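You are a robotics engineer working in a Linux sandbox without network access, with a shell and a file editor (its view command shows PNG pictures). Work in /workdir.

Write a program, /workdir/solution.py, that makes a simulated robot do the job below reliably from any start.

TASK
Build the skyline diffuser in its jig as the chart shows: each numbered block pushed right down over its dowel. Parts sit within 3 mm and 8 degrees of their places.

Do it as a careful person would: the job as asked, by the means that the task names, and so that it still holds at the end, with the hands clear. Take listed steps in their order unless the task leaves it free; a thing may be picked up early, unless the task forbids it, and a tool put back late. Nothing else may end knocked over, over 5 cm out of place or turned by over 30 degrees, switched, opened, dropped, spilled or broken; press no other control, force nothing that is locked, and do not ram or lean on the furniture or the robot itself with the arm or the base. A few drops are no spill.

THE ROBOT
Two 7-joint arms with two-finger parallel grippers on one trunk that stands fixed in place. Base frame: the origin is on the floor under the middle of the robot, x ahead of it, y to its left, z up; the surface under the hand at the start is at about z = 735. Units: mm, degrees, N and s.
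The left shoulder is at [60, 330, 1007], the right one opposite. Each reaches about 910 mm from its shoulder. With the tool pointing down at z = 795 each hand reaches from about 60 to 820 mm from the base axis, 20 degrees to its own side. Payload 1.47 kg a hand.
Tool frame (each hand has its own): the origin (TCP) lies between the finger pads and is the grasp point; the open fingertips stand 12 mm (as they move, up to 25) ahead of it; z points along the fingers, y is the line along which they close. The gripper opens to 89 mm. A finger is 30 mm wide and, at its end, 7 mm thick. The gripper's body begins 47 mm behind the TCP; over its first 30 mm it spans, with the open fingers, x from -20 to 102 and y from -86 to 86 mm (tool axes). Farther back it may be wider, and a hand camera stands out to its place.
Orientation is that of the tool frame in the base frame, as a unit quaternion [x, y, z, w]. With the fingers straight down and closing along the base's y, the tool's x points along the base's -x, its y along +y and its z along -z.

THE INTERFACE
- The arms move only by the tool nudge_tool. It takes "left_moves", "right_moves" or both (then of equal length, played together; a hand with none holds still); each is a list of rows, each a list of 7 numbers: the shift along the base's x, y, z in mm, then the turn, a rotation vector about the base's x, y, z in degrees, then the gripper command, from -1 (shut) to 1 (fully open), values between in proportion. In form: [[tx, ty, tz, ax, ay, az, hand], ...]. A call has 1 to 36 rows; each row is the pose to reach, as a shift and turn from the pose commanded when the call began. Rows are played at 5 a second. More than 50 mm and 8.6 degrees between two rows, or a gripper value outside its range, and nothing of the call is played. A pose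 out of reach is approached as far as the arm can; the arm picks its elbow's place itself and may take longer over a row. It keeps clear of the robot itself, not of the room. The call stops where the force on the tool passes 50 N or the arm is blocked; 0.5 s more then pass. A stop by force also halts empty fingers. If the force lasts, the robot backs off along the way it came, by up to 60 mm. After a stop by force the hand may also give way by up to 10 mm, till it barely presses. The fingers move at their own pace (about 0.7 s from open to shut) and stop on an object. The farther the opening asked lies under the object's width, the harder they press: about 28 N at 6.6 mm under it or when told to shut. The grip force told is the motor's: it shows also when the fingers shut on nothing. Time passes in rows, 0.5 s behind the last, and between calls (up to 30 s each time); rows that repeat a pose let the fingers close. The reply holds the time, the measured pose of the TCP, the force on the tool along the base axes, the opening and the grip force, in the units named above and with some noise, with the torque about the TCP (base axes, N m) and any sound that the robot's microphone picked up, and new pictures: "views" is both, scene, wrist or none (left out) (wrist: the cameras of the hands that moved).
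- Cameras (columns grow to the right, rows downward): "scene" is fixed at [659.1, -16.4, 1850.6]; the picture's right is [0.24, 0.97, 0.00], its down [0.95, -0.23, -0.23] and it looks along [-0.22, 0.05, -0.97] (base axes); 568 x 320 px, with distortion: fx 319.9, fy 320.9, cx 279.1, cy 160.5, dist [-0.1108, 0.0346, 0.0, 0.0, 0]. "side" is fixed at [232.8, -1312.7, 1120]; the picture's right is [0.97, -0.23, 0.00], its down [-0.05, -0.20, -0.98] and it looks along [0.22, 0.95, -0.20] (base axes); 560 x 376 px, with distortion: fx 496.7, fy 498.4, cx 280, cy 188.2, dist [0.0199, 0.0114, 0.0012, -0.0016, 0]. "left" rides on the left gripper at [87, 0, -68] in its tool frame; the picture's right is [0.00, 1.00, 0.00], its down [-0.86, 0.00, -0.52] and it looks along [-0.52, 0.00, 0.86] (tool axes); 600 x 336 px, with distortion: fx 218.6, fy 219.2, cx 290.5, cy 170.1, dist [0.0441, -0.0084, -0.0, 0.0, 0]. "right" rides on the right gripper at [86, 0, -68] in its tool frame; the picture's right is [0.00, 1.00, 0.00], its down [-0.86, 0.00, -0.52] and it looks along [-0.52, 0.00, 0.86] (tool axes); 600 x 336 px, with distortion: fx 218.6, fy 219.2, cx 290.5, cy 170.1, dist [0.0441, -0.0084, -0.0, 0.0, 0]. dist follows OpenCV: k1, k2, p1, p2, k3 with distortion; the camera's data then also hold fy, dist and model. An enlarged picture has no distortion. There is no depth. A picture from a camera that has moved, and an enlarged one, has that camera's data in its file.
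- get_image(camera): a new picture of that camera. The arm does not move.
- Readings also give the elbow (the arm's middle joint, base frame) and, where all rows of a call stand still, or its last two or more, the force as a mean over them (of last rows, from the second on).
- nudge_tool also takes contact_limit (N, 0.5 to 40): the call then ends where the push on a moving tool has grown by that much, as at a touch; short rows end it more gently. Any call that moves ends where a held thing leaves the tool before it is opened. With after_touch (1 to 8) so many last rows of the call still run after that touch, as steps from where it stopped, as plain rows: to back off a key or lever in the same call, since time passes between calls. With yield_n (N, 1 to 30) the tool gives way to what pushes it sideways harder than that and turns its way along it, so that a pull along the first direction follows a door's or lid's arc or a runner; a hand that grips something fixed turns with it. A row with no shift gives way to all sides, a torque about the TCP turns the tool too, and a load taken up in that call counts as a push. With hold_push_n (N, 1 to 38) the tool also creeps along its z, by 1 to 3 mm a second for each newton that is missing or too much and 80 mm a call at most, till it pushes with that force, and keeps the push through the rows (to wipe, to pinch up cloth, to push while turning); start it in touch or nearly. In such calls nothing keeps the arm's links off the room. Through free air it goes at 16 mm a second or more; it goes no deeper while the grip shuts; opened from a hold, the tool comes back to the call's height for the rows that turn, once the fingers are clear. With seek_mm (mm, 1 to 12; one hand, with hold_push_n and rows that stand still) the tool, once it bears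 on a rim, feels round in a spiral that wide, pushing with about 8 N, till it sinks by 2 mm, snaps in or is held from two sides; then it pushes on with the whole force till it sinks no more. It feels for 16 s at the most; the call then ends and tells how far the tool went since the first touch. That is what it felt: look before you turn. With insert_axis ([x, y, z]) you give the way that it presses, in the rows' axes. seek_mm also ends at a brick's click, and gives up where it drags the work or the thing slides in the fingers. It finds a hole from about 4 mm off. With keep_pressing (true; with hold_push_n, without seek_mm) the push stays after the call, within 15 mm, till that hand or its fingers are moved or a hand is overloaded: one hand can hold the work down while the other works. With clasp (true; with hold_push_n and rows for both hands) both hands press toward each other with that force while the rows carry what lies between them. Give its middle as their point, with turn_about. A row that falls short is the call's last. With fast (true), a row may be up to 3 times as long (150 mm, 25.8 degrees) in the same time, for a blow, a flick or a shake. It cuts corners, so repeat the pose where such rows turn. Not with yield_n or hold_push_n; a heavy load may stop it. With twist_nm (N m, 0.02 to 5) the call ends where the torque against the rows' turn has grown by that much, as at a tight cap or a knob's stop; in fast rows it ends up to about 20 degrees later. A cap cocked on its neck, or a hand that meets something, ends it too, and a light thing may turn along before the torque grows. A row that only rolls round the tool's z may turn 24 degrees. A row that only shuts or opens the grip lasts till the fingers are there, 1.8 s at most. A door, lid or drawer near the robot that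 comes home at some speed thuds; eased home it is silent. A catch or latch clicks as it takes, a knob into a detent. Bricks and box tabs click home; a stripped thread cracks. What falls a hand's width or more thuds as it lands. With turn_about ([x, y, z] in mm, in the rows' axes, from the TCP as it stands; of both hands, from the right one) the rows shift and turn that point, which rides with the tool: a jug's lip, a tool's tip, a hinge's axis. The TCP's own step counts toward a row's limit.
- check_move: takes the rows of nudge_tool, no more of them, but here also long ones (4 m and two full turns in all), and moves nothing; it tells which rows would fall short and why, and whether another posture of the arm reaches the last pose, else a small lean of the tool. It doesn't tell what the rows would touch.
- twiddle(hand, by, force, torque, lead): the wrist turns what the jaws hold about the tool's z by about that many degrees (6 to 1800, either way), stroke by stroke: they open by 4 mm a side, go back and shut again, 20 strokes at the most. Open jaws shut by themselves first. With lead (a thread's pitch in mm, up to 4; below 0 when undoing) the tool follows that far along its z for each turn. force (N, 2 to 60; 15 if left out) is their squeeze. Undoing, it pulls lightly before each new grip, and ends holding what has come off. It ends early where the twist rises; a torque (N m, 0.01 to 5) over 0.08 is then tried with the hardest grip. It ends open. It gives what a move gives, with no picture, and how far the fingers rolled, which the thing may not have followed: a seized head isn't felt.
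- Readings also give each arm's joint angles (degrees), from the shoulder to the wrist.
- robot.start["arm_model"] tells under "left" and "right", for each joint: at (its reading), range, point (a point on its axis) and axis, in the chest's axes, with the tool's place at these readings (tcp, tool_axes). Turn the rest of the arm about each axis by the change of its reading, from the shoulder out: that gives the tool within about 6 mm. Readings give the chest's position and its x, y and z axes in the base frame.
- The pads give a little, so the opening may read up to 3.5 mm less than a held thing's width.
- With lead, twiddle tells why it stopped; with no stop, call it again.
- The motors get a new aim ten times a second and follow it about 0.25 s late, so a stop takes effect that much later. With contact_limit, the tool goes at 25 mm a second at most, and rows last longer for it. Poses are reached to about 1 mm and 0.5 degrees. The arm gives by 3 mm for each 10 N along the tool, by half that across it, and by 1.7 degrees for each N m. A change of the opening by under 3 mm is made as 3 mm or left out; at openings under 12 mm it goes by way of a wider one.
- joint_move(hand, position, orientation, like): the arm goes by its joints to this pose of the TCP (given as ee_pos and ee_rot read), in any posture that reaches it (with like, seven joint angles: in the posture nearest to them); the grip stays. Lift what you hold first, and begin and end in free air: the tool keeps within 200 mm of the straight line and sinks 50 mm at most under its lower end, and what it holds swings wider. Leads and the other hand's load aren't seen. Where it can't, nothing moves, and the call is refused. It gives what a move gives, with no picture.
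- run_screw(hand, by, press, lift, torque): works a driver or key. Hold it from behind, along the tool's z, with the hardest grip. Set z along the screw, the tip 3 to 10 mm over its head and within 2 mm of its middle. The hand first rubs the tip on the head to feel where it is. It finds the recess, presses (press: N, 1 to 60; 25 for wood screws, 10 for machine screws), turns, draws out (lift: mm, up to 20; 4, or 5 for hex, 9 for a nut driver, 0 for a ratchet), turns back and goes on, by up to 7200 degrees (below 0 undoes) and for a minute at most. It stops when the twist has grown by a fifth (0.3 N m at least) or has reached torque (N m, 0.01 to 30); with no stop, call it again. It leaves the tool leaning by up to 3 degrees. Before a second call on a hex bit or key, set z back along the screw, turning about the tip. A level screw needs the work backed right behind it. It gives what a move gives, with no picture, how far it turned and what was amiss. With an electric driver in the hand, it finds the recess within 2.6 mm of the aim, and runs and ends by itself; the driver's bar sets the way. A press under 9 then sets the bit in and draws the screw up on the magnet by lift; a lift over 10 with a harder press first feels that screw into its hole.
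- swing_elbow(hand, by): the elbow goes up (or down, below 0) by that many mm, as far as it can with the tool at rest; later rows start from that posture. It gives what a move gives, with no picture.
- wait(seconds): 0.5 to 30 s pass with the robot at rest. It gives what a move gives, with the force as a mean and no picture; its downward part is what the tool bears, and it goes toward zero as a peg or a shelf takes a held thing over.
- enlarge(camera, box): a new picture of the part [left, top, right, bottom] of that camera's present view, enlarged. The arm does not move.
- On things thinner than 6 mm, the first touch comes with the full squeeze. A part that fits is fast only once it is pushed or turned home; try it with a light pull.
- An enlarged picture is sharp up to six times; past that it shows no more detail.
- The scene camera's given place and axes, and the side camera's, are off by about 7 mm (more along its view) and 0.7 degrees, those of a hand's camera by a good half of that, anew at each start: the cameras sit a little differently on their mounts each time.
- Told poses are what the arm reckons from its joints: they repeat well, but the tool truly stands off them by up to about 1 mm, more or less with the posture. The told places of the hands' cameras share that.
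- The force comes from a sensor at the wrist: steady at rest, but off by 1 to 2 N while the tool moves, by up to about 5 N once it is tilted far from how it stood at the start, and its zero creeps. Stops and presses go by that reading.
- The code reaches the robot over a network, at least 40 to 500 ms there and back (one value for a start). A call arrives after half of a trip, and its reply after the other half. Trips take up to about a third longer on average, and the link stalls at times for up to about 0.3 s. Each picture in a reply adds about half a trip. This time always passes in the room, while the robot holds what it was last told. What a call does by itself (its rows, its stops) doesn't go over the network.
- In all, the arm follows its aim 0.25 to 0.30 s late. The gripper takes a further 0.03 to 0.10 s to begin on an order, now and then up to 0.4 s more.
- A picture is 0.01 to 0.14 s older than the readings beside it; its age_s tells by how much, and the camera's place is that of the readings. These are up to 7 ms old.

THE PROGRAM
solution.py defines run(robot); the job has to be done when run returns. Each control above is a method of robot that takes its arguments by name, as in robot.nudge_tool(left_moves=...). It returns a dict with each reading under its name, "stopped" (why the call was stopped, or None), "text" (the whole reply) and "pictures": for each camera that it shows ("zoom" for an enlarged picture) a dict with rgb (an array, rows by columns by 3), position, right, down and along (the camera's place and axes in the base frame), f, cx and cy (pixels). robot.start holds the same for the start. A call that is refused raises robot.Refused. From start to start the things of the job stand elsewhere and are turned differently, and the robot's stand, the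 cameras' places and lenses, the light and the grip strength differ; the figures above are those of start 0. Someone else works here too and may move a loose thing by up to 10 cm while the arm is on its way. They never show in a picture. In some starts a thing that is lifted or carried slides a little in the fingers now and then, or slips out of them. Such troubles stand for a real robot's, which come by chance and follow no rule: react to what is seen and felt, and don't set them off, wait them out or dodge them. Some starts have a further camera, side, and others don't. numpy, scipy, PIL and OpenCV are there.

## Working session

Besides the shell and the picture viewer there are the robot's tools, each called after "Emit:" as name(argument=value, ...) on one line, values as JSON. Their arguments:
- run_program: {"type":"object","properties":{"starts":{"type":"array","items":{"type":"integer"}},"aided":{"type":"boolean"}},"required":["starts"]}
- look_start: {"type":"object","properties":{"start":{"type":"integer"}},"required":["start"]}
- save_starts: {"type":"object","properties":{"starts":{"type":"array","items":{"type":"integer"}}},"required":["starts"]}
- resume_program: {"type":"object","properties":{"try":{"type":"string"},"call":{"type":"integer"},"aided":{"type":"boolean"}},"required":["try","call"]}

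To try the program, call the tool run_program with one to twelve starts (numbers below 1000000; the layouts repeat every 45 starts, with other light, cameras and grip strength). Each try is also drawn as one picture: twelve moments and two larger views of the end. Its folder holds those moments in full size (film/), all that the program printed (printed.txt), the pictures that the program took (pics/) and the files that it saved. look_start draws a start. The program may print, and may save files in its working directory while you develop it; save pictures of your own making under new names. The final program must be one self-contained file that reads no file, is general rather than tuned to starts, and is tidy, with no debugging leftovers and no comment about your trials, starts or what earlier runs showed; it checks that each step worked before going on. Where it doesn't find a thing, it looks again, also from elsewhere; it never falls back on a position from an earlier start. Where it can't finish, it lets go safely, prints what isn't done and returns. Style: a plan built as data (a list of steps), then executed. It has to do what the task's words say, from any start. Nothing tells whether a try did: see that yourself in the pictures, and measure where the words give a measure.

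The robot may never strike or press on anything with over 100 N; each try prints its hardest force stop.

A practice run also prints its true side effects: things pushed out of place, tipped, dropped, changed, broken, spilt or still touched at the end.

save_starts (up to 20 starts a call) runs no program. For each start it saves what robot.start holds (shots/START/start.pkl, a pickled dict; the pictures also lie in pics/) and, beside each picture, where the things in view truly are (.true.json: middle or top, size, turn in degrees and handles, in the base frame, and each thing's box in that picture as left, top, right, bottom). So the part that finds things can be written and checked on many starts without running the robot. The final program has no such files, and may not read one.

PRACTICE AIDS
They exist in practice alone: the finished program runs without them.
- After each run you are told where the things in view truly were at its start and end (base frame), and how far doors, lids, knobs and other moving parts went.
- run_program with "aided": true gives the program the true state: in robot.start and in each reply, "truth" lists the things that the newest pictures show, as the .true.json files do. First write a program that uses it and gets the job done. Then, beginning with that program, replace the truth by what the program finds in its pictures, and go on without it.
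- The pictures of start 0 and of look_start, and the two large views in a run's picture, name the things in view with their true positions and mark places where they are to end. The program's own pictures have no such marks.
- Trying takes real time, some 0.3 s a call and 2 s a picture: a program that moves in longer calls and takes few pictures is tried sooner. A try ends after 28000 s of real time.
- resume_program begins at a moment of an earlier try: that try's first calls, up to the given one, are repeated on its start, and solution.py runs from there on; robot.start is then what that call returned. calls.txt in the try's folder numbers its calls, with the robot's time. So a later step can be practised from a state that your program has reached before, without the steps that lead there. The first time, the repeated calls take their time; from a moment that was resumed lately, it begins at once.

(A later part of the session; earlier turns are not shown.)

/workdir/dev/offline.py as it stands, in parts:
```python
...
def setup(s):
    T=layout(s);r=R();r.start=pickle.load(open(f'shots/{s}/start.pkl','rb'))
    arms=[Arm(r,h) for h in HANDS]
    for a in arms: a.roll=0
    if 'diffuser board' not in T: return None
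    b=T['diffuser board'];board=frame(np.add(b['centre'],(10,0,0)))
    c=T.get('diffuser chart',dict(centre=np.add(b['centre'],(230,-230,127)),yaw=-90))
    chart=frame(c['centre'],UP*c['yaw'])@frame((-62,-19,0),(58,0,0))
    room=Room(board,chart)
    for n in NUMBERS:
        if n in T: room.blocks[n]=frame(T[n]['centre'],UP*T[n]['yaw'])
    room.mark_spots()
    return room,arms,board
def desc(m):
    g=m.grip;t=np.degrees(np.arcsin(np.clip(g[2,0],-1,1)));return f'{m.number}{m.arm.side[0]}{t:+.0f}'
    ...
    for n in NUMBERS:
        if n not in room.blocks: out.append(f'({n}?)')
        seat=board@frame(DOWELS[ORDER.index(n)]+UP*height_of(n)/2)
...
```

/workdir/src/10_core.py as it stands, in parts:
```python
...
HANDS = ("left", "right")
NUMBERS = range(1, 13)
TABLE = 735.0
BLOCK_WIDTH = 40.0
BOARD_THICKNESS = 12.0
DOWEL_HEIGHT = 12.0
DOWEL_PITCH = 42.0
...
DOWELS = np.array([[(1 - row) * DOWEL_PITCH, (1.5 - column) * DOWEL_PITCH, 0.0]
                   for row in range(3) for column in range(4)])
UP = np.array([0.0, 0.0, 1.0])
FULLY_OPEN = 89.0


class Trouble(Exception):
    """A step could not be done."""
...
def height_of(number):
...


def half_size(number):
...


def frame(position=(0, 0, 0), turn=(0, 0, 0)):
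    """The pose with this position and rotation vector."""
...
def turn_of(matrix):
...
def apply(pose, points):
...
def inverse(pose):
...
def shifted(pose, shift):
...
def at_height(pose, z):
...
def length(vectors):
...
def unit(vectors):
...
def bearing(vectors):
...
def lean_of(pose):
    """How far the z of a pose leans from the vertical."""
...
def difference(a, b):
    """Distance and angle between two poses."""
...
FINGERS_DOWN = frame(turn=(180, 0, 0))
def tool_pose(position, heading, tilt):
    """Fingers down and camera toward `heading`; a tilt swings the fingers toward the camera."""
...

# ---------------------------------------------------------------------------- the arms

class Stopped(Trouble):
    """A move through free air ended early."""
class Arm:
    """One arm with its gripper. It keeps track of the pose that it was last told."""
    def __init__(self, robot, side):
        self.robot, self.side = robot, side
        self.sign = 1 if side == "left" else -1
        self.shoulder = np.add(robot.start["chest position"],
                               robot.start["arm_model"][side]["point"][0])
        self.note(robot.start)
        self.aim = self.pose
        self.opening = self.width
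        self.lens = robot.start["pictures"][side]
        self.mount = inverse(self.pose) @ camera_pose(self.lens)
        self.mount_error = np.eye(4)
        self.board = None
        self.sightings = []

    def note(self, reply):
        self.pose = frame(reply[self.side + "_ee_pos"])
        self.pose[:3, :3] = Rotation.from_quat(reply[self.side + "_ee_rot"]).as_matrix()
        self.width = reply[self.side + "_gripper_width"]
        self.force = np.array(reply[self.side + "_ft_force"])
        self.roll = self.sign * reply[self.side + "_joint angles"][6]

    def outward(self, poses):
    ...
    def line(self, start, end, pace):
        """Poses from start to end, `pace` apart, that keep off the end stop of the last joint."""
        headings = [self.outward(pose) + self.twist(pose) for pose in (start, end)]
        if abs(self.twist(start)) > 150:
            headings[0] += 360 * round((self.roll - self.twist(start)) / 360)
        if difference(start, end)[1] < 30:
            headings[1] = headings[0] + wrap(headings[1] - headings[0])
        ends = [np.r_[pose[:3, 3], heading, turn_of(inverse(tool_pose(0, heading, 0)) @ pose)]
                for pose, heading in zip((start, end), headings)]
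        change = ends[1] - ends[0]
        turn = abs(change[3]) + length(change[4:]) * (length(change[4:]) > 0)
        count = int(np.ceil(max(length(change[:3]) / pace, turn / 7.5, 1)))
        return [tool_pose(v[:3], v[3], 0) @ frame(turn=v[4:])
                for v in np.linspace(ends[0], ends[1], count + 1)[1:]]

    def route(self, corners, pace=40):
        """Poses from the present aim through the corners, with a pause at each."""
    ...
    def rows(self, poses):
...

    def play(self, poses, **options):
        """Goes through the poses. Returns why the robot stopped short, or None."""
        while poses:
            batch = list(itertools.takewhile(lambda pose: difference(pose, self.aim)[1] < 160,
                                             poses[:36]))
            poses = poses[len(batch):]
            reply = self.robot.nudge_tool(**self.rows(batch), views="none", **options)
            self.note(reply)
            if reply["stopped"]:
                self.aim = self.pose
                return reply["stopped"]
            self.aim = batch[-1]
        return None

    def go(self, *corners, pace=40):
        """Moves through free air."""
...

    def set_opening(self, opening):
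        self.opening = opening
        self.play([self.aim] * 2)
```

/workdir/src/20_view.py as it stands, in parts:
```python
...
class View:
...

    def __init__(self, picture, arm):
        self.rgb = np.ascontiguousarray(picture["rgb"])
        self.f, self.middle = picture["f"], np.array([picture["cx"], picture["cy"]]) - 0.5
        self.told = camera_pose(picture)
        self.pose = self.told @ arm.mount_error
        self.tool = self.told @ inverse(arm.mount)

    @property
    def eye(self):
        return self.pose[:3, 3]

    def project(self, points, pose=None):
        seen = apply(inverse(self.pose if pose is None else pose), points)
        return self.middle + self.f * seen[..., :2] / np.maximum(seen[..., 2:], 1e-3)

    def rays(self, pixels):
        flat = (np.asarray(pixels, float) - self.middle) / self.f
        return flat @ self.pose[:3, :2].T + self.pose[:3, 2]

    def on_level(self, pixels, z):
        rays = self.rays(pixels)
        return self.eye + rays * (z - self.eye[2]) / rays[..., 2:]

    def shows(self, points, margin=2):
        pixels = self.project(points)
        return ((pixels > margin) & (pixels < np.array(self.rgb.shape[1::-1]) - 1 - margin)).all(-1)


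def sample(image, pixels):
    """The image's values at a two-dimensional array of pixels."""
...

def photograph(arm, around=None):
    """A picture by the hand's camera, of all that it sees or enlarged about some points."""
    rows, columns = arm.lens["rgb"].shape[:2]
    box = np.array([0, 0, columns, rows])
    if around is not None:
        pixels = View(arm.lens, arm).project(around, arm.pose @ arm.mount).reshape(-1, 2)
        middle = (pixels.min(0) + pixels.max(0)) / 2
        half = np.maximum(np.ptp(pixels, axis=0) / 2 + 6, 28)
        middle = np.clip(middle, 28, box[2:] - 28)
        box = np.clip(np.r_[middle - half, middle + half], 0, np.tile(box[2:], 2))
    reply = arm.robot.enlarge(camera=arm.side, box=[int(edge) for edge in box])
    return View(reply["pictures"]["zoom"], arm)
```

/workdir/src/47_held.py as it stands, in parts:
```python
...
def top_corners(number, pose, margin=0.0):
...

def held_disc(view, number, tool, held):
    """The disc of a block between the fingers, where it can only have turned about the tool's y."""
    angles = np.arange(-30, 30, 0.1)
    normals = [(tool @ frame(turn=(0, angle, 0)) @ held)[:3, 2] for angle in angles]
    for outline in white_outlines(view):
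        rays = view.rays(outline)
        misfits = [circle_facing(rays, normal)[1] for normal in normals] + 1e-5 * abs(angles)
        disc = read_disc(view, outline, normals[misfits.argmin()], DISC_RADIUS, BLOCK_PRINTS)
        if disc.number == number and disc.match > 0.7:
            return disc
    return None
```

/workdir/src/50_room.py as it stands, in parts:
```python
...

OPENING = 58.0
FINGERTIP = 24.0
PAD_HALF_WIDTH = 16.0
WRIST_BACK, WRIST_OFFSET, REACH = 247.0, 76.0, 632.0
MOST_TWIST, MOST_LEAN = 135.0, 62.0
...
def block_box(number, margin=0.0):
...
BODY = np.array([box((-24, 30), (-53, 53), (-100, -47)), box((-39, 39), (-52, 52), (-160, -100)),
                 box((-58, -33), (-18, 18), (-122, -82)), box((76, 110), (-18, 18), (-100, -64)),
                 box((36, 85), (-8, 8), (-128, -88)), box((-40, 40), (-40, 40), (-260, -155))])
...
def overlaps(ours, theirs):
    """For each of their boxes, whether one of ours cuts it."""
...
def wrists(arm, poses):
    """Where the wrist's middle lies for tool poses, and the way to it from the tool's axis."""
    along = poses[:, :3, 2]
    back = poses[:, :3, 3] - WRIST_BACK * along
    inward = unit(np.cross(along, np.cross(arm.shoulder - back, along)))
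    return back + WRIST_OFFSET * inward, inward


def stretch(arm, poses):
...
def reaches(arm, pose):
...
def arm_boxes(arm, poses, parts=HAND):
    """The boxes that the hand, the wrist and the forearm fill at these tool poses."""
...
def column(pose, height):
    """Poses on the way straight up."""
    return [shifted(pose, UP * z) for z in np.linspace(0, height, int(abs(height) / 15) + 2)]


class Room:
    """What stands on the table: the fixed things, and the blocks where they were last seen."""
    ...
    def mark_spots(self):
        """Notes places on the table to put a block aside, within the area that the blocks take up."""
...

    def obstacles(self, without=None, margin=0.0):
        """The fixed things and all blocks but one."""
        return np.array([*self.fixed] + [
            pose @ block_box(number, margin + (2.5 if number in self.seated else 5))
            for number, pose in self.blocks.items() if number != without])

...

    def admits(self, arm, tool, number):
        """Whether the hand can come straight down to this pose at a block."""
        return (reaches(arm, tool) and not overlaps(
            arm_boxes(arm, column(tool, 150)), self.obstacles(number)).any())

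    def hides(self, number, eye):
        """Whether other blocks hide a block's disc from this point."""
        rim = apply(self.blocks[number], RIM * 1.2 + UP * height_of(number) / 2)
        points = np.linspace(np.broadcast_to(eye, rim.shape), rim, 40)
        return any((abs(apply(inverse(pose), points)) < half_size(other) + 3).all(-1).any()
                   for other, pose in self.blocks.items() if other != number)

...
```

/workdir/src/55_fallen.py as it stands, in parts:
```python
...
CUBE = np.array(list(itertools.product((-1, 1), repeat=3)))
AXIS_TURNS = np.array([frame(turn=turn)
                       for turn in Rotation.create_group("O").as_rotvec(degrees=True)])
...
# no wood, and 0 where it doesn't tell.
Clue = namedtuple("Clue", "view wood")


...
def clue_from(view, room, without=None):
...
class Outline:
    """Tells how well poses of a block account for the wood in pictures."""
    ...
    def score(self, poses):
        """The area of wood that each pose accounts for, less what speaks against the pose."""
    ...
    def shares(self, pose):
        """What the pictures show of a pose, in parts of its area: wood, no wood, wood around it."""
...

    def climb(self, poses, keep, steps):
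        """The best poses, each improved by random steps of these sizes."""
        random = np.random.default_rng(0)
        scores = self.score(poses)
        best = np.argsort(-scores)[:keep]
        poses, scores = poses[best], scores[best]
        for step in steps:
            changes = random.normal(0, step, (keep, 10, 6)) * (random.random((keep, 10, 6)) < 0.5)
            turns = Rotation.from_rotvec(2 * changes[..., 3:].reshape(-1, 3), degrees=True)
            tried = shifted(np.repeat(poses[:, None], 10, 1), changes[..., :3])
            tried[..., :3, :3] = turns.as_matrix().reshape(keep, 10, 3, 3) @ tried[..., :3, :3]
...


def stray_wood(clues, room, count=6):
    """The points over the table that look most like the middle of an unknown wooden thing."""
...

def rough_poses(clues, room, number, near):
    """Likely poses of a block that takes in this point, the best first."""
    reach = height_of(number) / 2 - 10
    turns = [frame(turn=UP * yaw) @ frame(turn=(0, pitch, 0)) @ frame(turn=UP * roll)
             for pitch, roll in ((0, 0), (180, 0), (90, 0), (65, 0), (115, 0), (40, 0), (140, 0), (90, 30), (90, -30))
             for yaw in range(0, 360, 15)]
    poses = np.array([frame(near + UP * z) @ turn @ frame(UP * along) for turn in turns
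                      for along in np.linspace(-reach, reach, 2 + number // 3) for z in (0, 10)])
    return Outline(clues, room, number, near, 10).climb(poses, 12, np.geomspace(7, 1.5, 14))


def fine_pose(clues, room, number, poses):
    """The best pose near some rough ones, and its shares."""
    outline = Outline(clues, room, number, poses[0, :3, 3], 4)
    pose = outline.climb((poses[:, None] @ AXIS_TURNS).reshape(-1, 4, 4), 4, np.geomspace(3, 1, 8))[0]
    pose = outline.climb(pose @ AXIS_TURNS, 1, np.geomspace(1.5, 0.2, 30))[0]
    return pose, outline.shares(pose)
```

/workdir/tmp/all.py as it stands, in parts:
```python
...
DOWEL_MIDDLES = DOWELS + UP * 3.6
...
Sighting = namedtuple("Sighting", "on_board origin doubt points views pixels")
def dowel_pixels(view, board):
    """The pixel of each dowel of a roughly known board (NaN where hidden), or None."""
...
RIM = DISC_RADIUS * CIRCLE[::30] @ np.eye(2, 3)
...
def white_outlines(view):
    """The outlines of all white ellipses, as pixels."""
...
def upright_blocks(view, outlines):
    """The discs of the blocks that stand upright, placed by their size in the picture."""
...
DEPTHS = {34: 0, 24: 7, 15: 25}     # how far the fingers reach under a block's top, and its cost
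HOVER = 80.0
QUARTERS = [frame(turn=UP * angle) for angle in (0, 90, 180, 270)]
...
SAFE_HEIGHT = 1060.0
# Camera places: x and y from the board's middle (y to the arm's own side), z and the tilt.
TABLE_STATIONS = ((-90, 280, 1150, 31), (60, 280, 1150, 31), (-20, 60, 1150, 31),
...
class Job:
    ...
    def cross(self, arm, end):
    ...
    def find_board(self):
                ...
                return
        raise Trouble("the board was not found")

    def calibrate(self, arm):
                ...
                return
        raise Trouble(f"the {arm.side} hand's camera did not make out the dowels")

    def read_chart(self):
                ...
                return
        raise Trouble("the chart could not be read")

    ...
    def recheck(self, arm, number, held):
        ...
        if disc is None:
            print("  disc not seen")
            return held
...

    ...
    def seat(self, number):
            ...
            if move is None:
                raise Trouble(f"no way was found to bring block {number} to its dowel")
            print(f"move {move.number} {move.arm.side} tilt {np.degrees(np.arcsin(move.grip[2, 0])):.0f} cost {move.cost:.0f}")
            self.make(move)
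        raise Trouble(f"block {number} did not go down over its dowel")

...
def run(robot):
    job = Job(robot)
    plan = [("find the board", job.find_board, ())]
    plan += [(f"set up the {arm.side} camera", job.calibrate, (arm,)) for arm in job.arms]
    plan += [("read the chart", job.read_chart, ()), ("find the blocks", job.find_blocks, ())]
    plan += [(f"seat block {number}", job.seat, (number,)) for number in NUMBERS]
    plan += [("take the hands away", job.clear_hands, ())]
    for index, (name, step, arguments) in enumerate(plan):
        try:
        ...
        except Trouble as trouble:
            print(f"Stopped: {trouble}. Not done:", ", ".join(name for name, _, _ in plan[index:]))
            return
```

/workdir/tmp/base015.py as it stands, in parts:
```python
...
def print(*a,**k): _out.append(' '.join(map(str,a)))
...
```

```bash
cd /workdir && df -h . | tail -1 && du -sh runs && python3 - <<'E'
p='src/10_core.py';s=open(p).read()
s=s.replace('''FULLY_OPEN = 89.0
''','''FULLY_OPEN = 89.0
OPENING = 58.0
''')
s=s.replace('''# ---------------------------------------------------------------------------- the arms

class Stopped''','''def raised(tool, height):
    """A tool pose drawn back upward, in the plane between its fingers."""
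    return shifted(tool, unit(UP - tool[2, 1] * tool[:3, 1]) * height)


# ---------------------------------------------------------------------------- the arms

PLAIN_JOINTS = [0, -40, 0, 135, 0, 70, 0]


class Stopped''')
s=s.replace('''        self.sightings = []

''','''        self.sightings = []
        self.failures = []

''')
s=s.replace('''        self.roll = self.sign * reply[self.side + "_joint angles"][6]
''','''        self.joints = np.array(reply[self.side + "_joint angles"])

    @property
    def holds_block(self):
        return self.opening == 0 and abs(self.width - BLOCK_WIDTH) < 3

    @property
    def wound(self):
        """Whether the elbow has drifted far aside, or the wrist has turned over."""
        return abs(self.joints[[0, 2, 4]]).max() > 75 or self.joints[5] < -45
''').replace("round((self.roll - self","round((self.sign * self.joints[6] - self").replace('''        self.force = np.array(reply[self.side + "_ft_force"])
''','')
s=s.replace("length(change[4:]) * (length(change[4:]) > 0)","length(change[4:])")
s=s.replace('''    def play(self, poses''','''    def can_follow(self, corners):
        poses = self.route(corners)
        spread = np.linspace(0, len(poses) - 1, min(len(poses), 36)).round().astype(int)
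        reply = self.robot.check_move(**self.rows([poses[index] for index in spread]))
        return "fall short" not in reply["text"]

    def play(self, poses''')
s=s.replace('''    def set_opening(self''','''    def unwind(self, pose):
        """Goes to a pose by the joints, into a plain posture. Returns whether that worked."""
        try:
            reply = self.robot.joint_move(
                hand=self.side, position=pose[:3, 3].tolist(), like=PLAIN_JOINTS,
                orientation=Rotation.from_matrix(pose[:3, :3]).as_quat().tolist())
        except self.robot.Refused:
            return False
        self.note(reply)
        self.aim = self.pose
        return not reply["stopped"]

    def set_opening(self''')
open(p,'w').write(s)

p='src/50_room.py';s=open(p).read()
s=s.replace("OPENING = 58.0\n","")
s=s.replace("np.cross(arm.shoulder - back, along)","np.cross(arm.shoulder - 200 * UP - back, along)")
s=s.replace('''    """Poses on the way straight up."""
    return [shifted(pose, UP * z) for z in np.linspace(0, height, int(abs(height) / 15) + 2)]''','''    """Poses on the way up from a tool pose."""
    return [raised(pose, z) for z in np.linspace(0, height, int(height / 15) + 2)]''')
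a=s.index("    def obstacles(");b=s.index("    def admits(")
s=s[:a]+'''    @property
    def missing(self):
        return [number for number in NUMBERS if number not in self.blocks]

    def forget(self, numbers):
        self.blocks = {number: pose for number, pose in self.blocks.items()
                       if number in self.seated or number not in numbers}

    def changed(self, poses):
        """The room as it would be with some blocks elsewhere."""
        room = copy.copy(self)
        room.blocks = {**self.blocks, **poses}
        return room

    def obstacles(self, without=None, margin=0.0):
        """The fixed things and all blocks but one. A missing block may be anywhere."""
        anywhere = [shifted(self.table, UP * 190)] if self.missing else []
        return np.array([*self.fixed, *anywhere] + [
            pose @ block_box(number, margin + (2.5 if number in self.seated else 5))
            for number, pose in self.blocks.items() if number != without])

'''+s[b:]
s=s.replace('''    def hides(self''','''    def has_room(self, number, pose):
        """Whether a block can come straight down to this pose without meeting a loose one."""
        shaft = np.array([shifted(pose, UP * z) @ block_box(number, 2) for z in range(0, 200, 25)])
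        return not any(overlaps(shaft, (other_pose @ block_box(other))[None]).any()
                       for other, other_pose in self.blocks.items()
                       if other != number and other not in self.seated)

    def hides(self''')
open(p,'w').write(s)
E
cat > src/60_plan.py <<'E'


# ---------------------------------------------------------------------------- choosing moves

TILTS = (0, 15, -15, 30, -30, 45, -45, 60)
DEPTHS = {34: 0, 24: 7, 15: 25}     # how far the fingers reach under a block's top, and its cost
HOVER = 80.0
QUARTERS = [frame(turn=UP * angle) for angle in (0, 90, 180, 270)]
AWAY = frame(-UP * 1000)
# How a block may be put down on its way to its seat, from the last stage back: upright, lying
# with its number toward the robot, and lying as it comes from standing on its head.
STAGES = [[frame(turn=UP * yaw) @ frame(turn=(0, pitch, 0)) for yaw in yaws] for pitch, yaws in (
    (0, (0, 45)), (90, (180, 135, -135, 90, -90)), (90, (90, -90, 45, -45, 0)))]

# `grip` is the tool's pose in the block's frame, `goal` the block's pose when it is let go.
Take = namedtuple("Take", "cost arm grip")
Move = namedtuple("Move", "cost number arm grip goal")


def grips(number, pose):
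    """The ways to take a block from above, as it stands or lies: each with its cost."""
    for rest in AXIS_TURNS:
        if lean_of(pose @ rest) > 55 or abs(rest[2, 1]) > 0.5:
            continue
        half_length, _, half_height = abs(half_size(number) @ rest[:3, :3])
        offsets = (0, half_length - 18, 18 - half_length) if half_length > 21 else (0,)
        for tilt, depth, offset in itertools.product(TILTS, DEPTHS, offsets):
            rise = (FINGERTIP / 2 * np.cos(np.radians(tilt))
                    + PAD_HALF_WIDTH * np.sin(np.radians(abs(tilt))))
            grip = (rest @ tool_pose((offset, 0, half_height - depth + rise), 0, tilt)
                    @ frame((0, 0, -FINGERTIP / 2)))
            if not overlaps(grip @ BODY, block_box(number, 3)[None]).any():
                yield DEPTHS[depth] + abs(tilt - 5) / 4 + 20 * (tilt > 45) + abs(offset) / 5, grip


def strain(arm, tool):
    """The cost of a tool pose that is near the limits of the arm, or has failed before."""
    failures = sum(distance < 25 and angle < 10 for distance, angle
                   in (difference(tool, failed) for failed in arm.failures))
    return (max(abs(arm.twist(tool)) - 90, 0) / 6 + max(abs(stretch(arm, [tool]) - 430) - 130, 0) / 5
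            + 100 * failures)


def shows_disc(grip, number):
    """Whether the hand's camera faces the disc of the block that it holds."""
    return unit(apply(grip, EYE) - UP * height_of(number) / 2)[2] > 0.25


def takes(room, arms, number):
    """The ways in which a block can be taken where it is."""
    pose, options = room.blocks[number], []
    for (cost, grip), arm in itertools.product(grips(number, pose), arms):
        tool = pose @ grip
        if room.admits(arm, tool, number) and stretch(arm, [raised(tool, HOVER)]) < REACH:
            blind = any(room.hides(number, apply(raised(tool, z), EYE)) for z in (0, HOVER))
            options.append(Take(cost + strain(arm, tool) + 40 * blind, arm, grip))
    return options


def best_move(room, number, options, place):
    """The cheapest of the takes that can also put the block in a place, with any side ahead."""
    start = room.blocks[number]
    moves = [Move(cost + strain(arm, goal @ grip) + difference(start, goal)[1] / 40,
                  number, arm, grip, goal)
             for goal in place @ QUARTERS for cost, arm, grip in options
             if reaches(arm, goal @ grip)]
    for move in sorted(moves, key=lambda move: move.cost):
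        if room.admits(move.arm, move.goal @ move.grip, number) and room.way(
                move.arm, start @ move.grip, move.goal @ move.grip, number, inverse(move.grip)):
            return move
    return None


def free_places(room, number, rests):
    """Poses on the free table for a block that is turned as one of `rests`, the best first."""
    others = [pose[:2, 3] for other, pose in room.blocks.items() if other != number]
    obstacles = room.obstacles(number)[1:]
    places = []
    for spot, (rank, rest) in itertools.product(room.spots, enumerate(rests)):
        place = shifted(rest, spot + UP * (abs(rest[2, :3]) @ half_size(number)))
        if not overlaps(place @ block_box(number, 20)[None], obstacles).any():
            elbow_room = min([length(spot[:2] - other) for other in others] + [150])
            way = length(spot[:2] - room.blocks[number][:2, 3])
            places.append((way / 4 + abs(spot[0] - 480) / 3 - elbow_room + 8 * rank, rank, place))
    chosen = []
    for _, rank, place in sorted(places, key=lambda entry: entry[0]):
        if all(rank != other_rank or length((place - other)[:3, 3]) > 60
               for other_rank, other in chosen):
            chosen.append((rank, place))
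    return [place for _, place in chosen]


def aside_move(room, number, options, rests, helps):
    """A move to a free place on the table, such that `helps` holds for the room after it."""
    options = [option for option in options if any(
        lean_of(rest @ quarter @ option.grip @ FINGERS_DOWN) < MOST_LEAN
        for rest in rests for quarter in QUARTERS)]
    places = free_places(room, number, rests) if options else []
    moves = (best_move(room, number, options, place) for place in places)
    return next((move for move in itertools.islice(filter(None, moves), 8)
                 if move.cost < MOST_COST and helps(room.changed({number: move.goal}))), None)


def own_move(room, arms, number, seat, stages=len(STAGES)):
    """The next move of a block toward its seat: straight there, or to where it is taken anew."""
    options, move = takes(room, arms, number), None
    if lean_of(room.blocks[number]) < 4:
        move = best_move(room, number, [option for option in options
                                        if shows_disc(option.grip, number)], seat)
    for stage, rests in enumerate(STAGES[:stages]):
        if move and move.cost < MOST_COST:
            return move
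        move = aside_move(room, number, options, rests,
                          lambda after: own_move(after, arms, number, seat, stage))
    return move if move and move.cost < MOST_COST else None


def direct_move(room, arms, number, seat):
    """The next move of a block toward its seat, if there is room for it and the hand there."""
    seatable = room.has_room(number, seat) and any(
        shows_disc(option.grip, number) for option in takes(room.changed({number: seat}), arms, number))
    return own_move(room, arms, number, seat) if seatable else None


def next_move(room, arms, number, seat):
    """The next move for a block; where others leave it no room, one of those goes aside."""
    move = direct_move(room, arms, number, seat)
    if move:
        return move
    loose = sorted(set(room.blocks) - room.seated - {number}, key=lambda other: min(
        length((room.blocks[other] - pose)[:2, 3]) for pose in (room.blocks[number], seat)))
    for count in (1, 2, 3):
        for others in itertools.combinations(loose[:5], count):
            if not direct_move(room.changed(dict.fromkeys(others, AWAY)), arms, number, seat):
                continue
            for other, rests in itertools.product(others, STAGES):
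                gone = dict.fromkeys(set(others) - {other}, AWAY)
                move = aside_move(room, other, takes(room, arms, other), rests,
                                  lambda after: direct_move(after.changed(gone), arms, number, seat))
                if move:
                    return move
    return None
E
sed -i 's/^HOVER = 80.0/HOVER = 80.0\nEYE = (87, 0, -68)\nMOST_COST = 190/' src/60_plan.py
cat > src/70_job.py <<'E'


# ---------------------------------------------------------------------------- the job

SAFE_HEIGHT = 1060.0
# Camera places: x and y from the board's middle (y to the arm's own side), z and the tilt.
TABLE_STATIONS = ((-90, 280, 1150, 31), (60, 280, 1150, 31), (-20, 60, 1150, 31),
                  (-20, 440, 1150, 31), (-200, 150, 1120, 31))
CHART_STATIONS = ((40, 190, 1150, 43), (-40, 190, 1150, 55), (-90, 120, 1130, 60),
                  (-40, 330, 1150, 55))


class Load:
    """A block in a hand: its pose in the tool's frame, and that of its disc as last seen."""

    def __init__(self, arm, number, held):
        self.arm, self.number, self.held = arm, number, held
        self.disc = held @ frame(UP * height_of(number) / 2)

    @property
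    def pose(self):
        return self.arm.pose @ self.held

    def tool_for(self, pose):
        return pose @ inverse(self.held)

    def sight(self):
        """A close look at the block: the picture, and its disc or None."""
        view = photograph(self.arm, top_corners(self.number, self.pose, 8))
        return view, held_disc(view, self.number, self.held)

    def check(self):
        """Makes sure that the block is still held, and follows any slide in the fingers."""
        if not self.arm.holds_block:
            raise Stopped(f"block {self.number} left the fingers")
        if not shows_disc(inverse(self.held), self.number):
            return
        view, disc = self.sight()
        if disc is None:
            print("  disc not seen")  # DEBUG
            return
        now = inverse(view.tool) @ disc.pose
        angle = np.degrees(np.cross(self.disc[:3, 2], now[:3, 2])[1])
        if length((now - self.disc)[:3, 3]) > 0.8 or abs(angle) > 1:
            print(f"  slid {(now - self.disc)[:3, 3].round(1)} {angle:.1f}")  # DEBUG
            self.held = (frame(now[:3, 3] * (1, 0, 1), (0, angle, 0))
                         @ frame(self.disc[:3, 3] * (-1, 0, -1)) @ self.held)
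            self.disc = now


class Job:
    def __init__(self, robot):
        self.arms = [Arm(robot, side) for side in HANDS]
        self.board = None
        self.room = None
        self.seats = {}
        self.ranges = {}

    # ---- getting about

    def crossing(self, arm, end):
        """The corners of a way for an empty hand."""
        z = max(arm.aim[2, 3], end[2, 3])
        return ((self.room and self.room.way(arm, arm.aim, end, slack=6))
                or [at_height(arm.aim, z), at_height(end, z), end])

    def park(self, arm):
        """Takes a hand to its resting place, and the arm into a plain posture."""
        rest = tool_pose((330, arm.sign * 430, SAFE_HEIGHT + 20), 0, 15)
        if difference(arm.aim, rest)[0] > 5:
            arm.play(arm.route(self.crossing(arm, rest)))
        if abs(arm.joints - PLAIN_JOINTS).max() > 25 and arm.pose[2, 3] > SAFE_HEIGHT - 50:
            print("unwind", arm.side, arm.joints.round())  # DEBUG
            any(arm.unwind(shifted(rest, (x, 0, x / 4))) for x in (0, 100, 60, 140))
        if difference(arm.pose, rest)[0] > 2:
            arm.aim = arm.pose
            arm.go(*self.crossing(arm, rest))

    def travel(self, arm, end, onward=()):
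        """Takes an empty hand to a pose, if the arm can get there and on through `onward`."""
        for other in self.arms:
            if other is not arm:
                self.park(other)
        if arm.wound or not arm.can_follow([*self.crossing(arm, end), *onward]):
            self.park(arm)
            if not arm.can_follow([*self.crossing(arm, end), *onward]):
                print("cannot follow", arm.side, end[:3, 3].round())  # DEBUG
                return False
        arm.go(*self.crossing(arm, end))
        return True

    def visit(self, stations):
        """Takes the hands' cameras to places over the table, and yields their pictures."""
        for arm, (x, y, z, tilt) in stations:
            eye = at_height(self.board, z)[:3, 3] + (x, arm.sign * y, 0)
            if self.travel(arm, camera_at(arm, eye, 0, tilt)):
                yield photograph(arm)

    def clear_hands(self):
        for arm in self.arms:
            arm.opening = OPENING
            self.park(arm)

    # ---- finding things

    def find_board(self):
        for (x, y), arm in itertools.product(((480, 300), (560, 180), (420, 180), (620, 320)),
                                             self.arms):
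            if self.travel(arm, tool_pose((x, arm.sign * y, SAFE_HEIGHT), 0, 31)):
                self.board = find_board(photograph(arm))
                if self.board is not None:
                    return
        raise Trouble("the board was not found")

    def calibrate(self, arm):
        """Looks at the dowels from two sides, and from nearer as the hand rolls about its axis."""
        for tilt, distance in ((24, 205), (16, 230), (30, 240)):
            aimed = tool_pose(self.board[:3, 3], arm.outward(self.board), tilt)
            for aside, back, roll in ((100, 80, 0), (-100, 80, 0), (0, 0, -100), (0, 0, 0),
                                      (0, 0, 100)):
                if not self.travel(arm, aimed @ frame((0, aside * arm.sign, -distance - back),
                                                      UP * roll * arm.sign)):
                    continue
                view = photograph(arm, apply(self.board, DOWELS * (1.7, 1.4, 0)))
                pixels = dowel_pixels(view, self.board)
                if pixels is not None:
                    arm.sightings.append(Sighting(True, np.eye(4), 0.5 if back else 0.25,
                                                  DOWEL_MIDDLES, [view], [pixels]))
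            if len(arm.sightings) >= 5:
                calibrate(arm, self.board)
                self.board = arm.board
                print(arm.side, "board", arm.board[:3, 3].round(1), turn_of(arm.board).round(2), "mount", arm.mount_error[:3, 3].round(1), turn_of(arm.mount_error).round(2))  # DEBUG
                return
        raise Trouble(f"the {arm.side} hand's camera did not make out the dowels")

    def read_chart(self):
        for view in self.visit((arm, station) for station in CHART_STATIONS
                               for arm in self.arms[::-1]):
            chart = read_chart(view)
            if chart:
                numbers, pose = chart
                self.seats = {number: frame(dowel + UP * height_of(number) / 2)
                              for number, dowel in zip(numbers, DOWELS)}
                self.room = Room(self.board, pose)
                return
        raise Trouble("the chart could not be read")

    def look(self, view):
        """Notes where the upright blocks in a picture are. Returns their discs by number."""
        room, seen = self.room, {}
        for disc in upright_blocks(view, white_outlines(view)):
            number, top = disc.number, disc.pose[:3, 3]
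            away = length(top - view.eye)
            known = room.blocks.get(number)
            levels = room.floors(top) + height_of(number)
            if known is not None and lean_of(known) < 4 and abs(known[2, 3] + height_of(number) / 2 - levels).min() > 4:
                levels = np.append(levels, known[2, 3] + height_of(number) / 2)
            level = levels[abs(levels - top[2]).argmin()]
            if abs(level - top[2]) > 3 + 0.05 * away:
                continue
            pose = frame(view.on_level(view.project(top), level) - UP * height_of(number) / 2,
                         UP * bearing(disc.pose[:3, 0]))
            seen[number] = disc
            moved = np.inf if known is None else difference(known, pose)[0]
            if number in room.seated and moved < 30:
                continue
            if moved > 4 + 0.04 * away or away < 1.2 * self.ranges.get(number, np.inf):
                if known is not None and moved > 15: print("moved", number, known[:3, 3].round(), pose[:3, 3].round(), round(away))  # DEBUG
                room.blocks[number], self.ranges[number] = pose, away
                room.seated.discard(number)
        return seen

    def find_blocks(self):
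        """Looks over the table until every block is accounted for."""
        room, views, seen = self.room, [], set()
        if not room.missing:
            return
        for view in self.visit((arm, station) for stations in (TABLE_STATIONS[:2], TABLE_STATIONS[2:])
                               for arm in self.arms[::-1] for station in stations):
            views.append(view)
            seen |= set(self.look(view))
            if not room.missing:
                break
        if room.missing:
            room.forget(set(NUMBERS) - seen)
        while room.missing:
            self.find_fallen(views)
        if not room.spots:
            room.mark_spots()

    def look_around(self, point):
        """Pictures of a place from above, and from all sides that a camera can get to."""
        views = []
        sides = [frame(turn=UP * angle)[:3, 0] for angle in range(0, 360, 60)] + [0 * UP]
        for arm in sorted(self.arms, key=lambda arm: length(arm.shoulder - point)):
            for index, side in enumerate(sides):
                tool = None if side is None else viewpoint(self.room, arm, point, side)
                if tool is not None and self.travel(arm, tool):
                    views.append(photograph(arm, point + CUBE * (100, 100, 40)))
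                    sides[index] = None
        return views

    def find_fallen(self, views):
        """Finds one of the missing blocks by its outline, whichever way it lies."""
        room, count = self.room, len(self.room.missing)
        clues = [clue_from(view, room) for view in views]
        for near in likely_places(clues, room)[:4]:
            close = self.look_around(near)
            views += close
            for view in close:
                self.look(view)
            if len(room.missing) < count:
                return
            found = close and fallen_block([clue_from(view, room) for view in close], room, near)
            if found:
                room.blocks[found.number] = found.pose
                self.ranges.pop(found.number, None)
                return
        raise Trouble(f"blocks {room.missing} were not found")

    def confirm(self, arm, number):
        """Looks closely at a block, and forgets it if it isn't there. Returns picture and disc."""
        room, pose = self.room, self.room.blocks[number]
        self.ranges.pop(number, None)
        readable = lean_of(pose) < 4 and not room.hides(number, apply(arm.pose, EYE))
        view = photograph(arm, top_corners(number, pose, 12) if readable
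                          else apply(pose @ block_box(number, 40), CUBE))
        disc = self.look(view).get(number)
        if disc is None and (readable or not stands_as_known(view, room, number)):
            print("  not confirmed", number)  # DEBUG
            room.forget([number])
        return view, disc

    # ---- handling blocks

    def take(self, move):
        """Grips a block. Returns the load, or None if things are not as they were planned."""
        number, arm, room = move.number, move.arm, self.room
        planned = room.blocks[number]
        grasp = planned @ move.grip
        way = room.way(arm, grasp, move.goal @ move.grip, number, inverse(move.grip))
        if not self.travel(arm, raised(grasp, HOVER), [grasp, *way]):
            arm.failures += [grasp, move.goal @ move.grip]
            return None
        self.look(photograph(arm))
        if difference(room.blocks[number], planned)[0] > 12:
            return None
        above = self.confirm(arm, number)
        pose = room.blocks.get(number, AWAY)
        grasp = pose @ move.grip
        distance, angle = difference(pose, planned)
        if distance > 12 or angle > 15 or not room.admits(arm, grasp, number):
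            return None

        load = Load(arm, number, inverse(move.grip))
        watched = (above[1] is not None and shows_disc(move.grip, number)
                   and not room.hides(number, apply(grasp, EYE)))
        arm.go(raised(grasp, 55), pace=15)
        free = not arm.play(arm.route([grasp], pace=5), contact_limit=8)
        if free and watched:
            before = load.sight()
            free = before[1] is not None and length((before[1].pose - above[1].pose)[:3, 3]) < 6
        if free:
            arm.set_opening(0)
            if arm.holds_block:
                if watched:
                    self.measure_grip(load, pose, above, before)
                return load
            arm.set_opening(OPENING)
        print("  not taken", number, free, arm.width)  # DEBUG
        arm.failures.append(grasp)
        arm.go(raised(arm.aim, HOVER), pace=20)
        self.confirm(arm, number)
        return None

    def measure_grip(self, load, pose, above, before):
        """Refines the camera's seat and the load's pose from looks at a block as it was taken."""
        arm, top = load.arm, UP * height_of(load.number) / 2
        after, disc = load.sight()
        if disc is None:
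            return
        tool, in_camera = after.tool, inverse(after.pose) @ disc.pose
        rims = [view.project(seen.pose[:3, 3] + RIM) for view, seen in (above, before, (after, disc))]
        centred = tool @ frame(apply(inverse(tool), disc.pose[:3, 3]) * (1, 0, 1))
        on_table = abs(apply(pose, -top)[2] - TABLE) < 0.5
        arm.sightings += [
            Sighting(False, frame(apply(pose, top)), (5, 5, 0.5 if on_table else 5), RIM,
                     [above[0], before[0]], rims[:2]),
            Sighting(False, centred, (5, 0.25, 5), RIM @ tool[:3, :3], [after], rims[2:])]
        calibrate(arm, arm.board)
        load.disc = arm.mount @ arm.mount_error @ in_camera
        pitch = turn_of(inverse(tool) @ pose @ inverse(load.held))[1]
        held = frame(turn=(0, pitch, 0)) @ load.held
        rise = on_table * (apply(pose, top)[2] - apply(tool, load.disc[:3, 3])[2])
        load.held = shifted(held, (load.disc[:3, 3] + rise * tool[2, :3] - apply(held, top)) * (1, 0, 1))

    def insert(self, load, goal):
        """Lowers a held block over its dowel and pushes it right down."""
        arm, tops, aways = load.arm, [], []
        for other in self.room.seated:
            apart = (self.seats[load.number] - self.seats[other])[:3, 3] * (1, 1, 0)
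            if length(apart) < 1.5 * DOWEL_PITCH:
                tops.append(height_of(other))
                aways.append(self.board[:3, :3] @ apart / DOWEL_PITCH / (1 if length(apart) < 50 else 3))
        tops, aways = np.array(tops), np.reshape(aways, (-1, 3))
        bias = 1.5 * np.clip(aways.sum(0), -1, 1)

        def rise():
            return load.pose[2, 3] - goal[2, 3]

        arm.go(shifted(load.tool_for(goal), bias + UP * min(rise(), max([*tops, 14]) + 15)), pace=20)
        for _ in range(6):
            load.check()
            seat = load.tool_for(goal)
            corners = [shifted(seat, UP * z + (bias if z > 20 else 0))
                       for z in (rise(), 22, 16, -8) if z <= rise()]
            arm.play(arm.route(corners, pace=5), contact_limit=12)
            if 1.5 < rise() < DOWEL_HEIGHT + 4:
                print(f"  again from {rise():.1f}")  # DEBUG
                arm.play(arm.route([shifted(seat, -UP * 8)], pace=3), contact_limit=15)
            if rise() > 1.5:
                load.check()
            if 2.5 < rise() < DOWEL_HEIGHT + 4:
                print(f"  seek from {rise():.1f}")  # DEBUG
                arm.play([arm.aim] * 3, hold_push_n=15, seek_mm=5, insert_axis=[0, 0, -1])
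                arm.aim = arm.pose
                load.check()
            if rise() < 2.5:
                return
            print(f"  stuck at {rise():.1f}")  # DEBUG
            bias = bias + 1.2 * aways[abs(tops - rise()) < 4].sum(0)
            arm.go(shifted(arm.aim, UP * 12))
        raise Stopped(f"block {load.number} did not go down over its dowel")

    def put_down(self, load, goal):
        """Lowers a held block until it touches what it is to stand on."""
        arm = load.arm
        arm.go(shifted(load.tool_for(goal), UP * 25), pace=20)
        load.check()
        arm.go(shifted(load.tool_for(goal), UP * 18), pace=20)
        arm.play(arm.route([shifted(load.tool_for(goal), -UP * 14)], pace=3), contact_limit=5)

    def deliver(self, load, goal, lower):
        """Carries a block to a pose and lowers it. Returns whether that went as it should."""
        arm = load.arm
        way = self.room.way(arm, arm.aim, load.tool_for(goal), load.number, load.held, slack=6)
        try:
            if way:
                arm.go(*way[:2], pace=30)
                lower(load, goal)
                return True
        except Stopped as stop:
            print(f"Block {load.number}: {stop}")
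        if arm.holds_block:
            arm.failures.append(load.tool_for(goal))
        return False

    def make(self, move):
        """Carries a move out. A block that can't be brought to its goal goes back."""
        number, arm, room = move.number, move.arm, self.room
        load = self.take(move)
        if load is None:
            return
        seating = difference(move.goal, self.board @ self.seats[number])[0] < 1
        goal = arm.board @ inverse(self.board) @ move.goal if seating else move.goal
        if not self.deliver(load, goal, self.insert if seating else self.put_down):
            seating, goal = False, room.blocks[number]
            if not (arm.holds_block and self.deliver(load, goal, self.put_down)):
                self.let_go(arm)
                room.forget(NUMBERS)
                return
        arm.set_opening(OPENING)
        room.blocks[number] = goal
        arm.go(raised(arm.aim, HOVER), pace=20)
        view, disc = self.confirm(arm, number)
        if seating and disc is not None:
            own = inverse(goal) @ room.blocks[number]
            print(f"  {number} is off by {own[:3, 3].round(1)} {bearing(own[:3, 0]):.1f}")  # DEBUG
            if length(own[:3, 3]) < 4 and abs(bearing(own[:3, 0])) < 5:
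                room.seated.add(number)
                top = self.seats[number] @ frame(UP * height_of(number) / 2)
                arm.sightings.append(Sighting(True, top, 0.6, RIM, [view],
                                              [view.project(disc.pose[:3, 3] + RIM)]))

    def let_go(self, arm):
        """Sets down what a hand still holds on whatever is under it, and lifts the hand."""
        if arm.holds_block:
            arm.play(arm.route([at_height(arm.aim, TABLE)], pace=5), contact_limit=5)
            arm.set_opening(OPENING)
        arm.play(arm.route([at_height(arm.aim, max(arm.aim[2, 3], TABLE + 230))], pace=30))
        arm.opening = OPENING

    def seat(self, number):
        """Moves blocks until this one is seen to sit right down over its dowel."""
        for _ in range(20):
            if number in self.room.seated:
                return
            self.find_blocks()
            move = next_move(self.room, self.arms, number, self.board @ self.seats[number])
            if move is None:
                raise Trouble(f"no way was found to bring block {number} to its dowel")
            print(f"move {move.number} {move.arm.side} cost {move.cost:.0f} lean {lean_of(self.room.blocks[move.number] @ move.grip @ FINGERS_DOWN):.0f}>{lean_of(move.goal @ move.grip @ FINGERS_DOWN):.0f} from {self.room.blocks[move.number][:3, 3].round()} {self.room.blocks[move.number][:3, 2].round(1)} to {move.goal[:3, 3].round()} {move.goal[:3, 2].round(1)}")  # DEBUG
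            self.make(move)
        raise Trouble(f"block {number} did not go down over its dowel")


def run(robot):
    job = Job(robot)
    plan = [("get the hands ready", job.clear_hands, ()), ("find the board", job.find_board, ())]
    plan += [(f"set up the {arm.side} camera", job.calibrate, (arm,)) for arm in job.arms]
    plan += [("read the chart", job.read_chart, ()), ("find the blocks", job.find_blocks, ())]
    plan += [(f"seat block {number}", job.seat, (number,)) for number in NUMBERS]
    plan += [("take the hands away", job.clear_hands, ())]
    for index, (name, step, arguments) in enumerate(plan):
        try:
            step(*arguments)
        except Trouble as trouble:
            print(f"Stopped: {trouble}. Not done:", ", ".join(name for name, _, _ in plan[index:]))
            return
E
python3 - <<'E'
p='/workdir/src/47_held.py';s=open(p).read()
s=s.replace("def held_disc(view, number, tool, held)","def held_disc(view, number, held)").replace("[(tool @ frame","[(view.tool @ frame")
open(p,'w').write(s)
p='/workdir/src/20_view.py';s=open(p).read()
s=s.replace('''def photograph(''','''def camera_at(arm, eye, heading, tilt):
    """The tool pose that has the hand's camera at a point."""
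    tool = tool_pose((0, 0, 0), heading, tilt)
    return shifted(tool, eye - (tool @ arm.mount)[:3, 3])


def photograph(''')
open(p,'w').write(s)
p='/workdir/src/50_room.py';s=open(p).read()
s=s.replace('''    def obstacles(''','''    def floors(self, point):
        """The heights on which a block may stand under a point."""
        if (abs(apply(inverse(self.board), point)[:2] + (11, 0)) > (100, 112)).any():
            return np.array([TABLE])
        return TABLE + BOARD_THICKNESS + np.array([0, DOWEL_HEIGHT])

    def obstacles(''')
open(p,'w').write(s)
p='/workdir/src/55_fallen.py';s=open(p).read()
a=s.index("def rough_poses")
s=s[:a]+'''def rough_poses(clues, room, number, near):
    """Likely poses of a block that takes in this point, the best first, and that one's merit."""
    reach = height_of(number) / 2 - 10
    turns = [frame(turn=UP * yaw) @ frame(turn=(0, pitch, 0)) @ frame(turn=UP * roll)
             for pitch, roll in ((0, 0), (180, 0), (90, 0), (65, 0), (115, 0), (40, 0), (140, 0),
                                 (90, 30), (90, -30))
             for yaw in range(0, 360, 15)]
    poses = np.array([frame(near + UP * z) @ turn @ frame(UP * along) for turn in turns
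                      for along in np.linspace(-reach, reach, 2 + number // 3) for z in (0, 10)])
    outline = Outline(clues, room, number, near, 10)
    poses = outline.climb(poses, 12, np.geomspace(7, 1.5, 14))
    return Guess(outline.merit(poses[0]), number, poses)


def likely_places(clues, room):
    """Where the missing blocks seem to be, the likeliest place first."""
    guesses = [rough_poses(clues, room, number, near)
               for near in stray_wood(clues, room, 5 + 2 * len(room.missing))
               for number in room.missing]
    places = []
    for guess in sorted(guesses, key=lambda guess: -guess.merit):
        if all(length(guess.pose[0, :3, 3] - place) > 50 for place in places):
            places.append(guess.pose[0, :3, 3])
    return places


def fallen_block(clues, room, near):
    """The missing block that best fits what pictures show near a point, or None."""
    guesses = []
    for number in room.missing:
        poses = rough_poses(clues, room, number, near).pose
        outline = Outline(clues, room, number, near, 4)
        pose = outline.climb((poses[:4, None] @ AXIS_TURNS).reshape(-1, 4, 4), 4, np.geomspace(3, 1, 8))[0]
        pose = outline.climb(pose @ AXIS_TURNS, 1, np.geomspace(1.5, 0.2, 30))[0]
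        wood, bare, around = outline.shares(pose)
        print(f"  fit {number} {pose[:3, 3].round(1)} {pose[:3, 2].round(2)} up {pose[2, :3].round(2)} shares {wood:.2f} {bare:.2f} {around:.2f}")  # DEBUG
        if wood > 0.15 and bare < 0.2 * wood and around < 0.4 * wood:
            guesses.append(Guess(outline.merit(pose), number, levelled(pose, number, room)))
    return max(guesses, key=lambda guess: guess.merit, default=None)


def levelled(pose, number, room):
    """A pose that is nearly flat on a face, made quite so."""
    rest = min(AXIS_TURNS, key=lambda rest: lean_of(pose @ rest))
    if lean_of(pose @ rest) > 4:
        return pose
    flat = frame(pose[:3, 3], UP * bearing((pose @ rest)[:3, 0])) @ inverse(rest)
    gaps = pose[2, 3] - abs(flat[2, :3]) @ half_size(number) - room.floors(pose[:3, 3])
    return shifted(flat, -UP * gaps[abs(gaps) < 4].sum())


def stands_as_known(view, room, number):
    """Whether a picture agrees with the pose in which a block is thought to be."""
    pose = room.blocks[number]
    outline = Outline([clue_from(view, room, number)], room, number, pose[:3, 3], 4)
    wood, bare, _ = outline.shares(pose)
    print(f"  as known {wood:.2f} {bare:.2f}")  # DEBUG
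    return bare < 0.03 + 0.2 * wood


def viewpoint(room, arm, point, side):
    """A free tool pose whose camera looks down at a point from one side, or None."""
    for distance in (230, 140):
        eye = point * (1, 1, 0) + distance * side + UP * (TABLE + 335)
        tools = [camera_at(arm, eye, bearing(eye - arm.shoulder) + twist, tilt)
                 for twist in (0, 45, -45, 90, -90) for tilt in (30, 15, 0)]
        for tool in tools:
            x, y, z = apply(inverse(tool @ arm.mount), point)
            if (abs(x) < 0.9 * z and -0.45 * z < y < 0.1 * z and reaches(arm, tool)
                    and not overlaps(arm_boxes(arm, [tool]), room.obstacles()).any()):
                return tool
    return None
'''
s=s.replace('''    def climb(''','''    def merit(self, pose):
        """A pose's score, less for wood around it that it leaves unexplained."""
        wood, _, around = self.shares(pose)
        return self.score(pose[None])[0] * (1 - 1.5 * max(around, 0) / (wood + 1e-3))

    def climb(''').replace('''Clue = namedtuple("Clue", "view wood")''','''Clue = namedtuple("Clue", "view wood")
Guess = namedtuple("Guess", "merit number pose")''').replace("count=6","count")
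open(p,'w').write(s)
p='/workdir/dev/offline.py';s=open(p).read()
s=s.replace("    for a in arms: a.roll=0\n","    for a in arms: a.joints=np.zeros(7)\n").replace("    room.mark_spots()\n","    room.mark_spots()\n    for n in NUMBERS: room.blocks.setdefault(n,AWAY)\n").replace("if n not in room.blocks","if room.blocks[n][2,3]<0")
open(p,'w').write(s)
E
OMP_NUM_THREADS=1 python3 dev/offline.py 6 2 12 0 1
```

```text
/dev/vda        252G  2.4G   79G   3% /
780M	runs
6 [565. -70.] 4s 1r+15/68 2l+0/9 3r+0/28 4r+0/2 5r+0/1 6r+0/2 7r+0/2 8r+0/2 9l+15/3 10l+15/3 11l+15/13 12l+0/2
2 [715.  30.] 3s 1l+30/32 2l+30/15 3r+45/50 4r+30/13 5r+45/10 6r+45/40 7r+30/17 8r+15/4 9l+30/13 10l+30/6 11l+60/68 12l+45/18
12 [565. -20.] 10s 1l+0/27 2r+0/9 3r+0/29 4r+0/2 FAIL5 6r+30/9 7r+0/3 8r+0/1 9r+15/3 10l+0/2 11l+15/10 12l+0/4
0 [515. -20.] 5s 12l+0>aside 1l+15/28 2l+0/9 3r+0/28 4r+0/2 5r+0/2 6r+0/1 7l+15/3 8r+0/1 9l+0/3 10l+0/2 11l+0/10 12l+0/2
1 [ 515. -120.] 4s 1r+15/28 2r+15/12 3r-15/37 4r+0/9 5r+0/1 6r+0/2 7r+0/1 8r+0/2 9r+0/2 10r+0/2 11r+15/11 12l+0/2
```

```bash
cd /workdir && cat > tmp/t19.py <<'E'
import sys;sys.path.insert(0,'dev');from offline import *
room,arms,board=setup(12)
print({n:(p[:2,3]-board[:2,3]).round().tolist() for n,p in room.blocks.items()})
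S=lambda n:board@frame(DOWELS[ORDER.index(n)]+UP*height_of(n)/2)
for n in range(1,5): room.blocks[n]=S(n);room.seated.add(n)
print(len(takes(room,arms,5)),len(takes(room.changed({5:S(5)}),arms,5)),room.has_room(5,S(5)))
for n in range(6,13): print(n,len(takes(room,arms,n)),len(takes(room.changed({n:AWAY}),arms,5)))
E
OMP_NUM_THREADS=1 python3 tmp/t19.py; grep -l chart shots/12/pics/*.true.json
```

```text
{1: [-15.0, 241.0], 2: [-8.0, -148.0], 3: [-147.0, -387.0], 4: [-42.0, -300.0], 5: [136.0, -163.0], 6: [93.0, -254.0], 7: [-158.0, -201.0], 8: [-171.0, 149.0], 9: [-192.0, 282.0], 10: [6.0, 143.0], 11: [86.0, 346.0], 12: [95.0, 163.0]}
0 77 True
6 23 0
7 114 0
8 115 0
9 116 0
10 93 0
11 43 0
12 54 0
```

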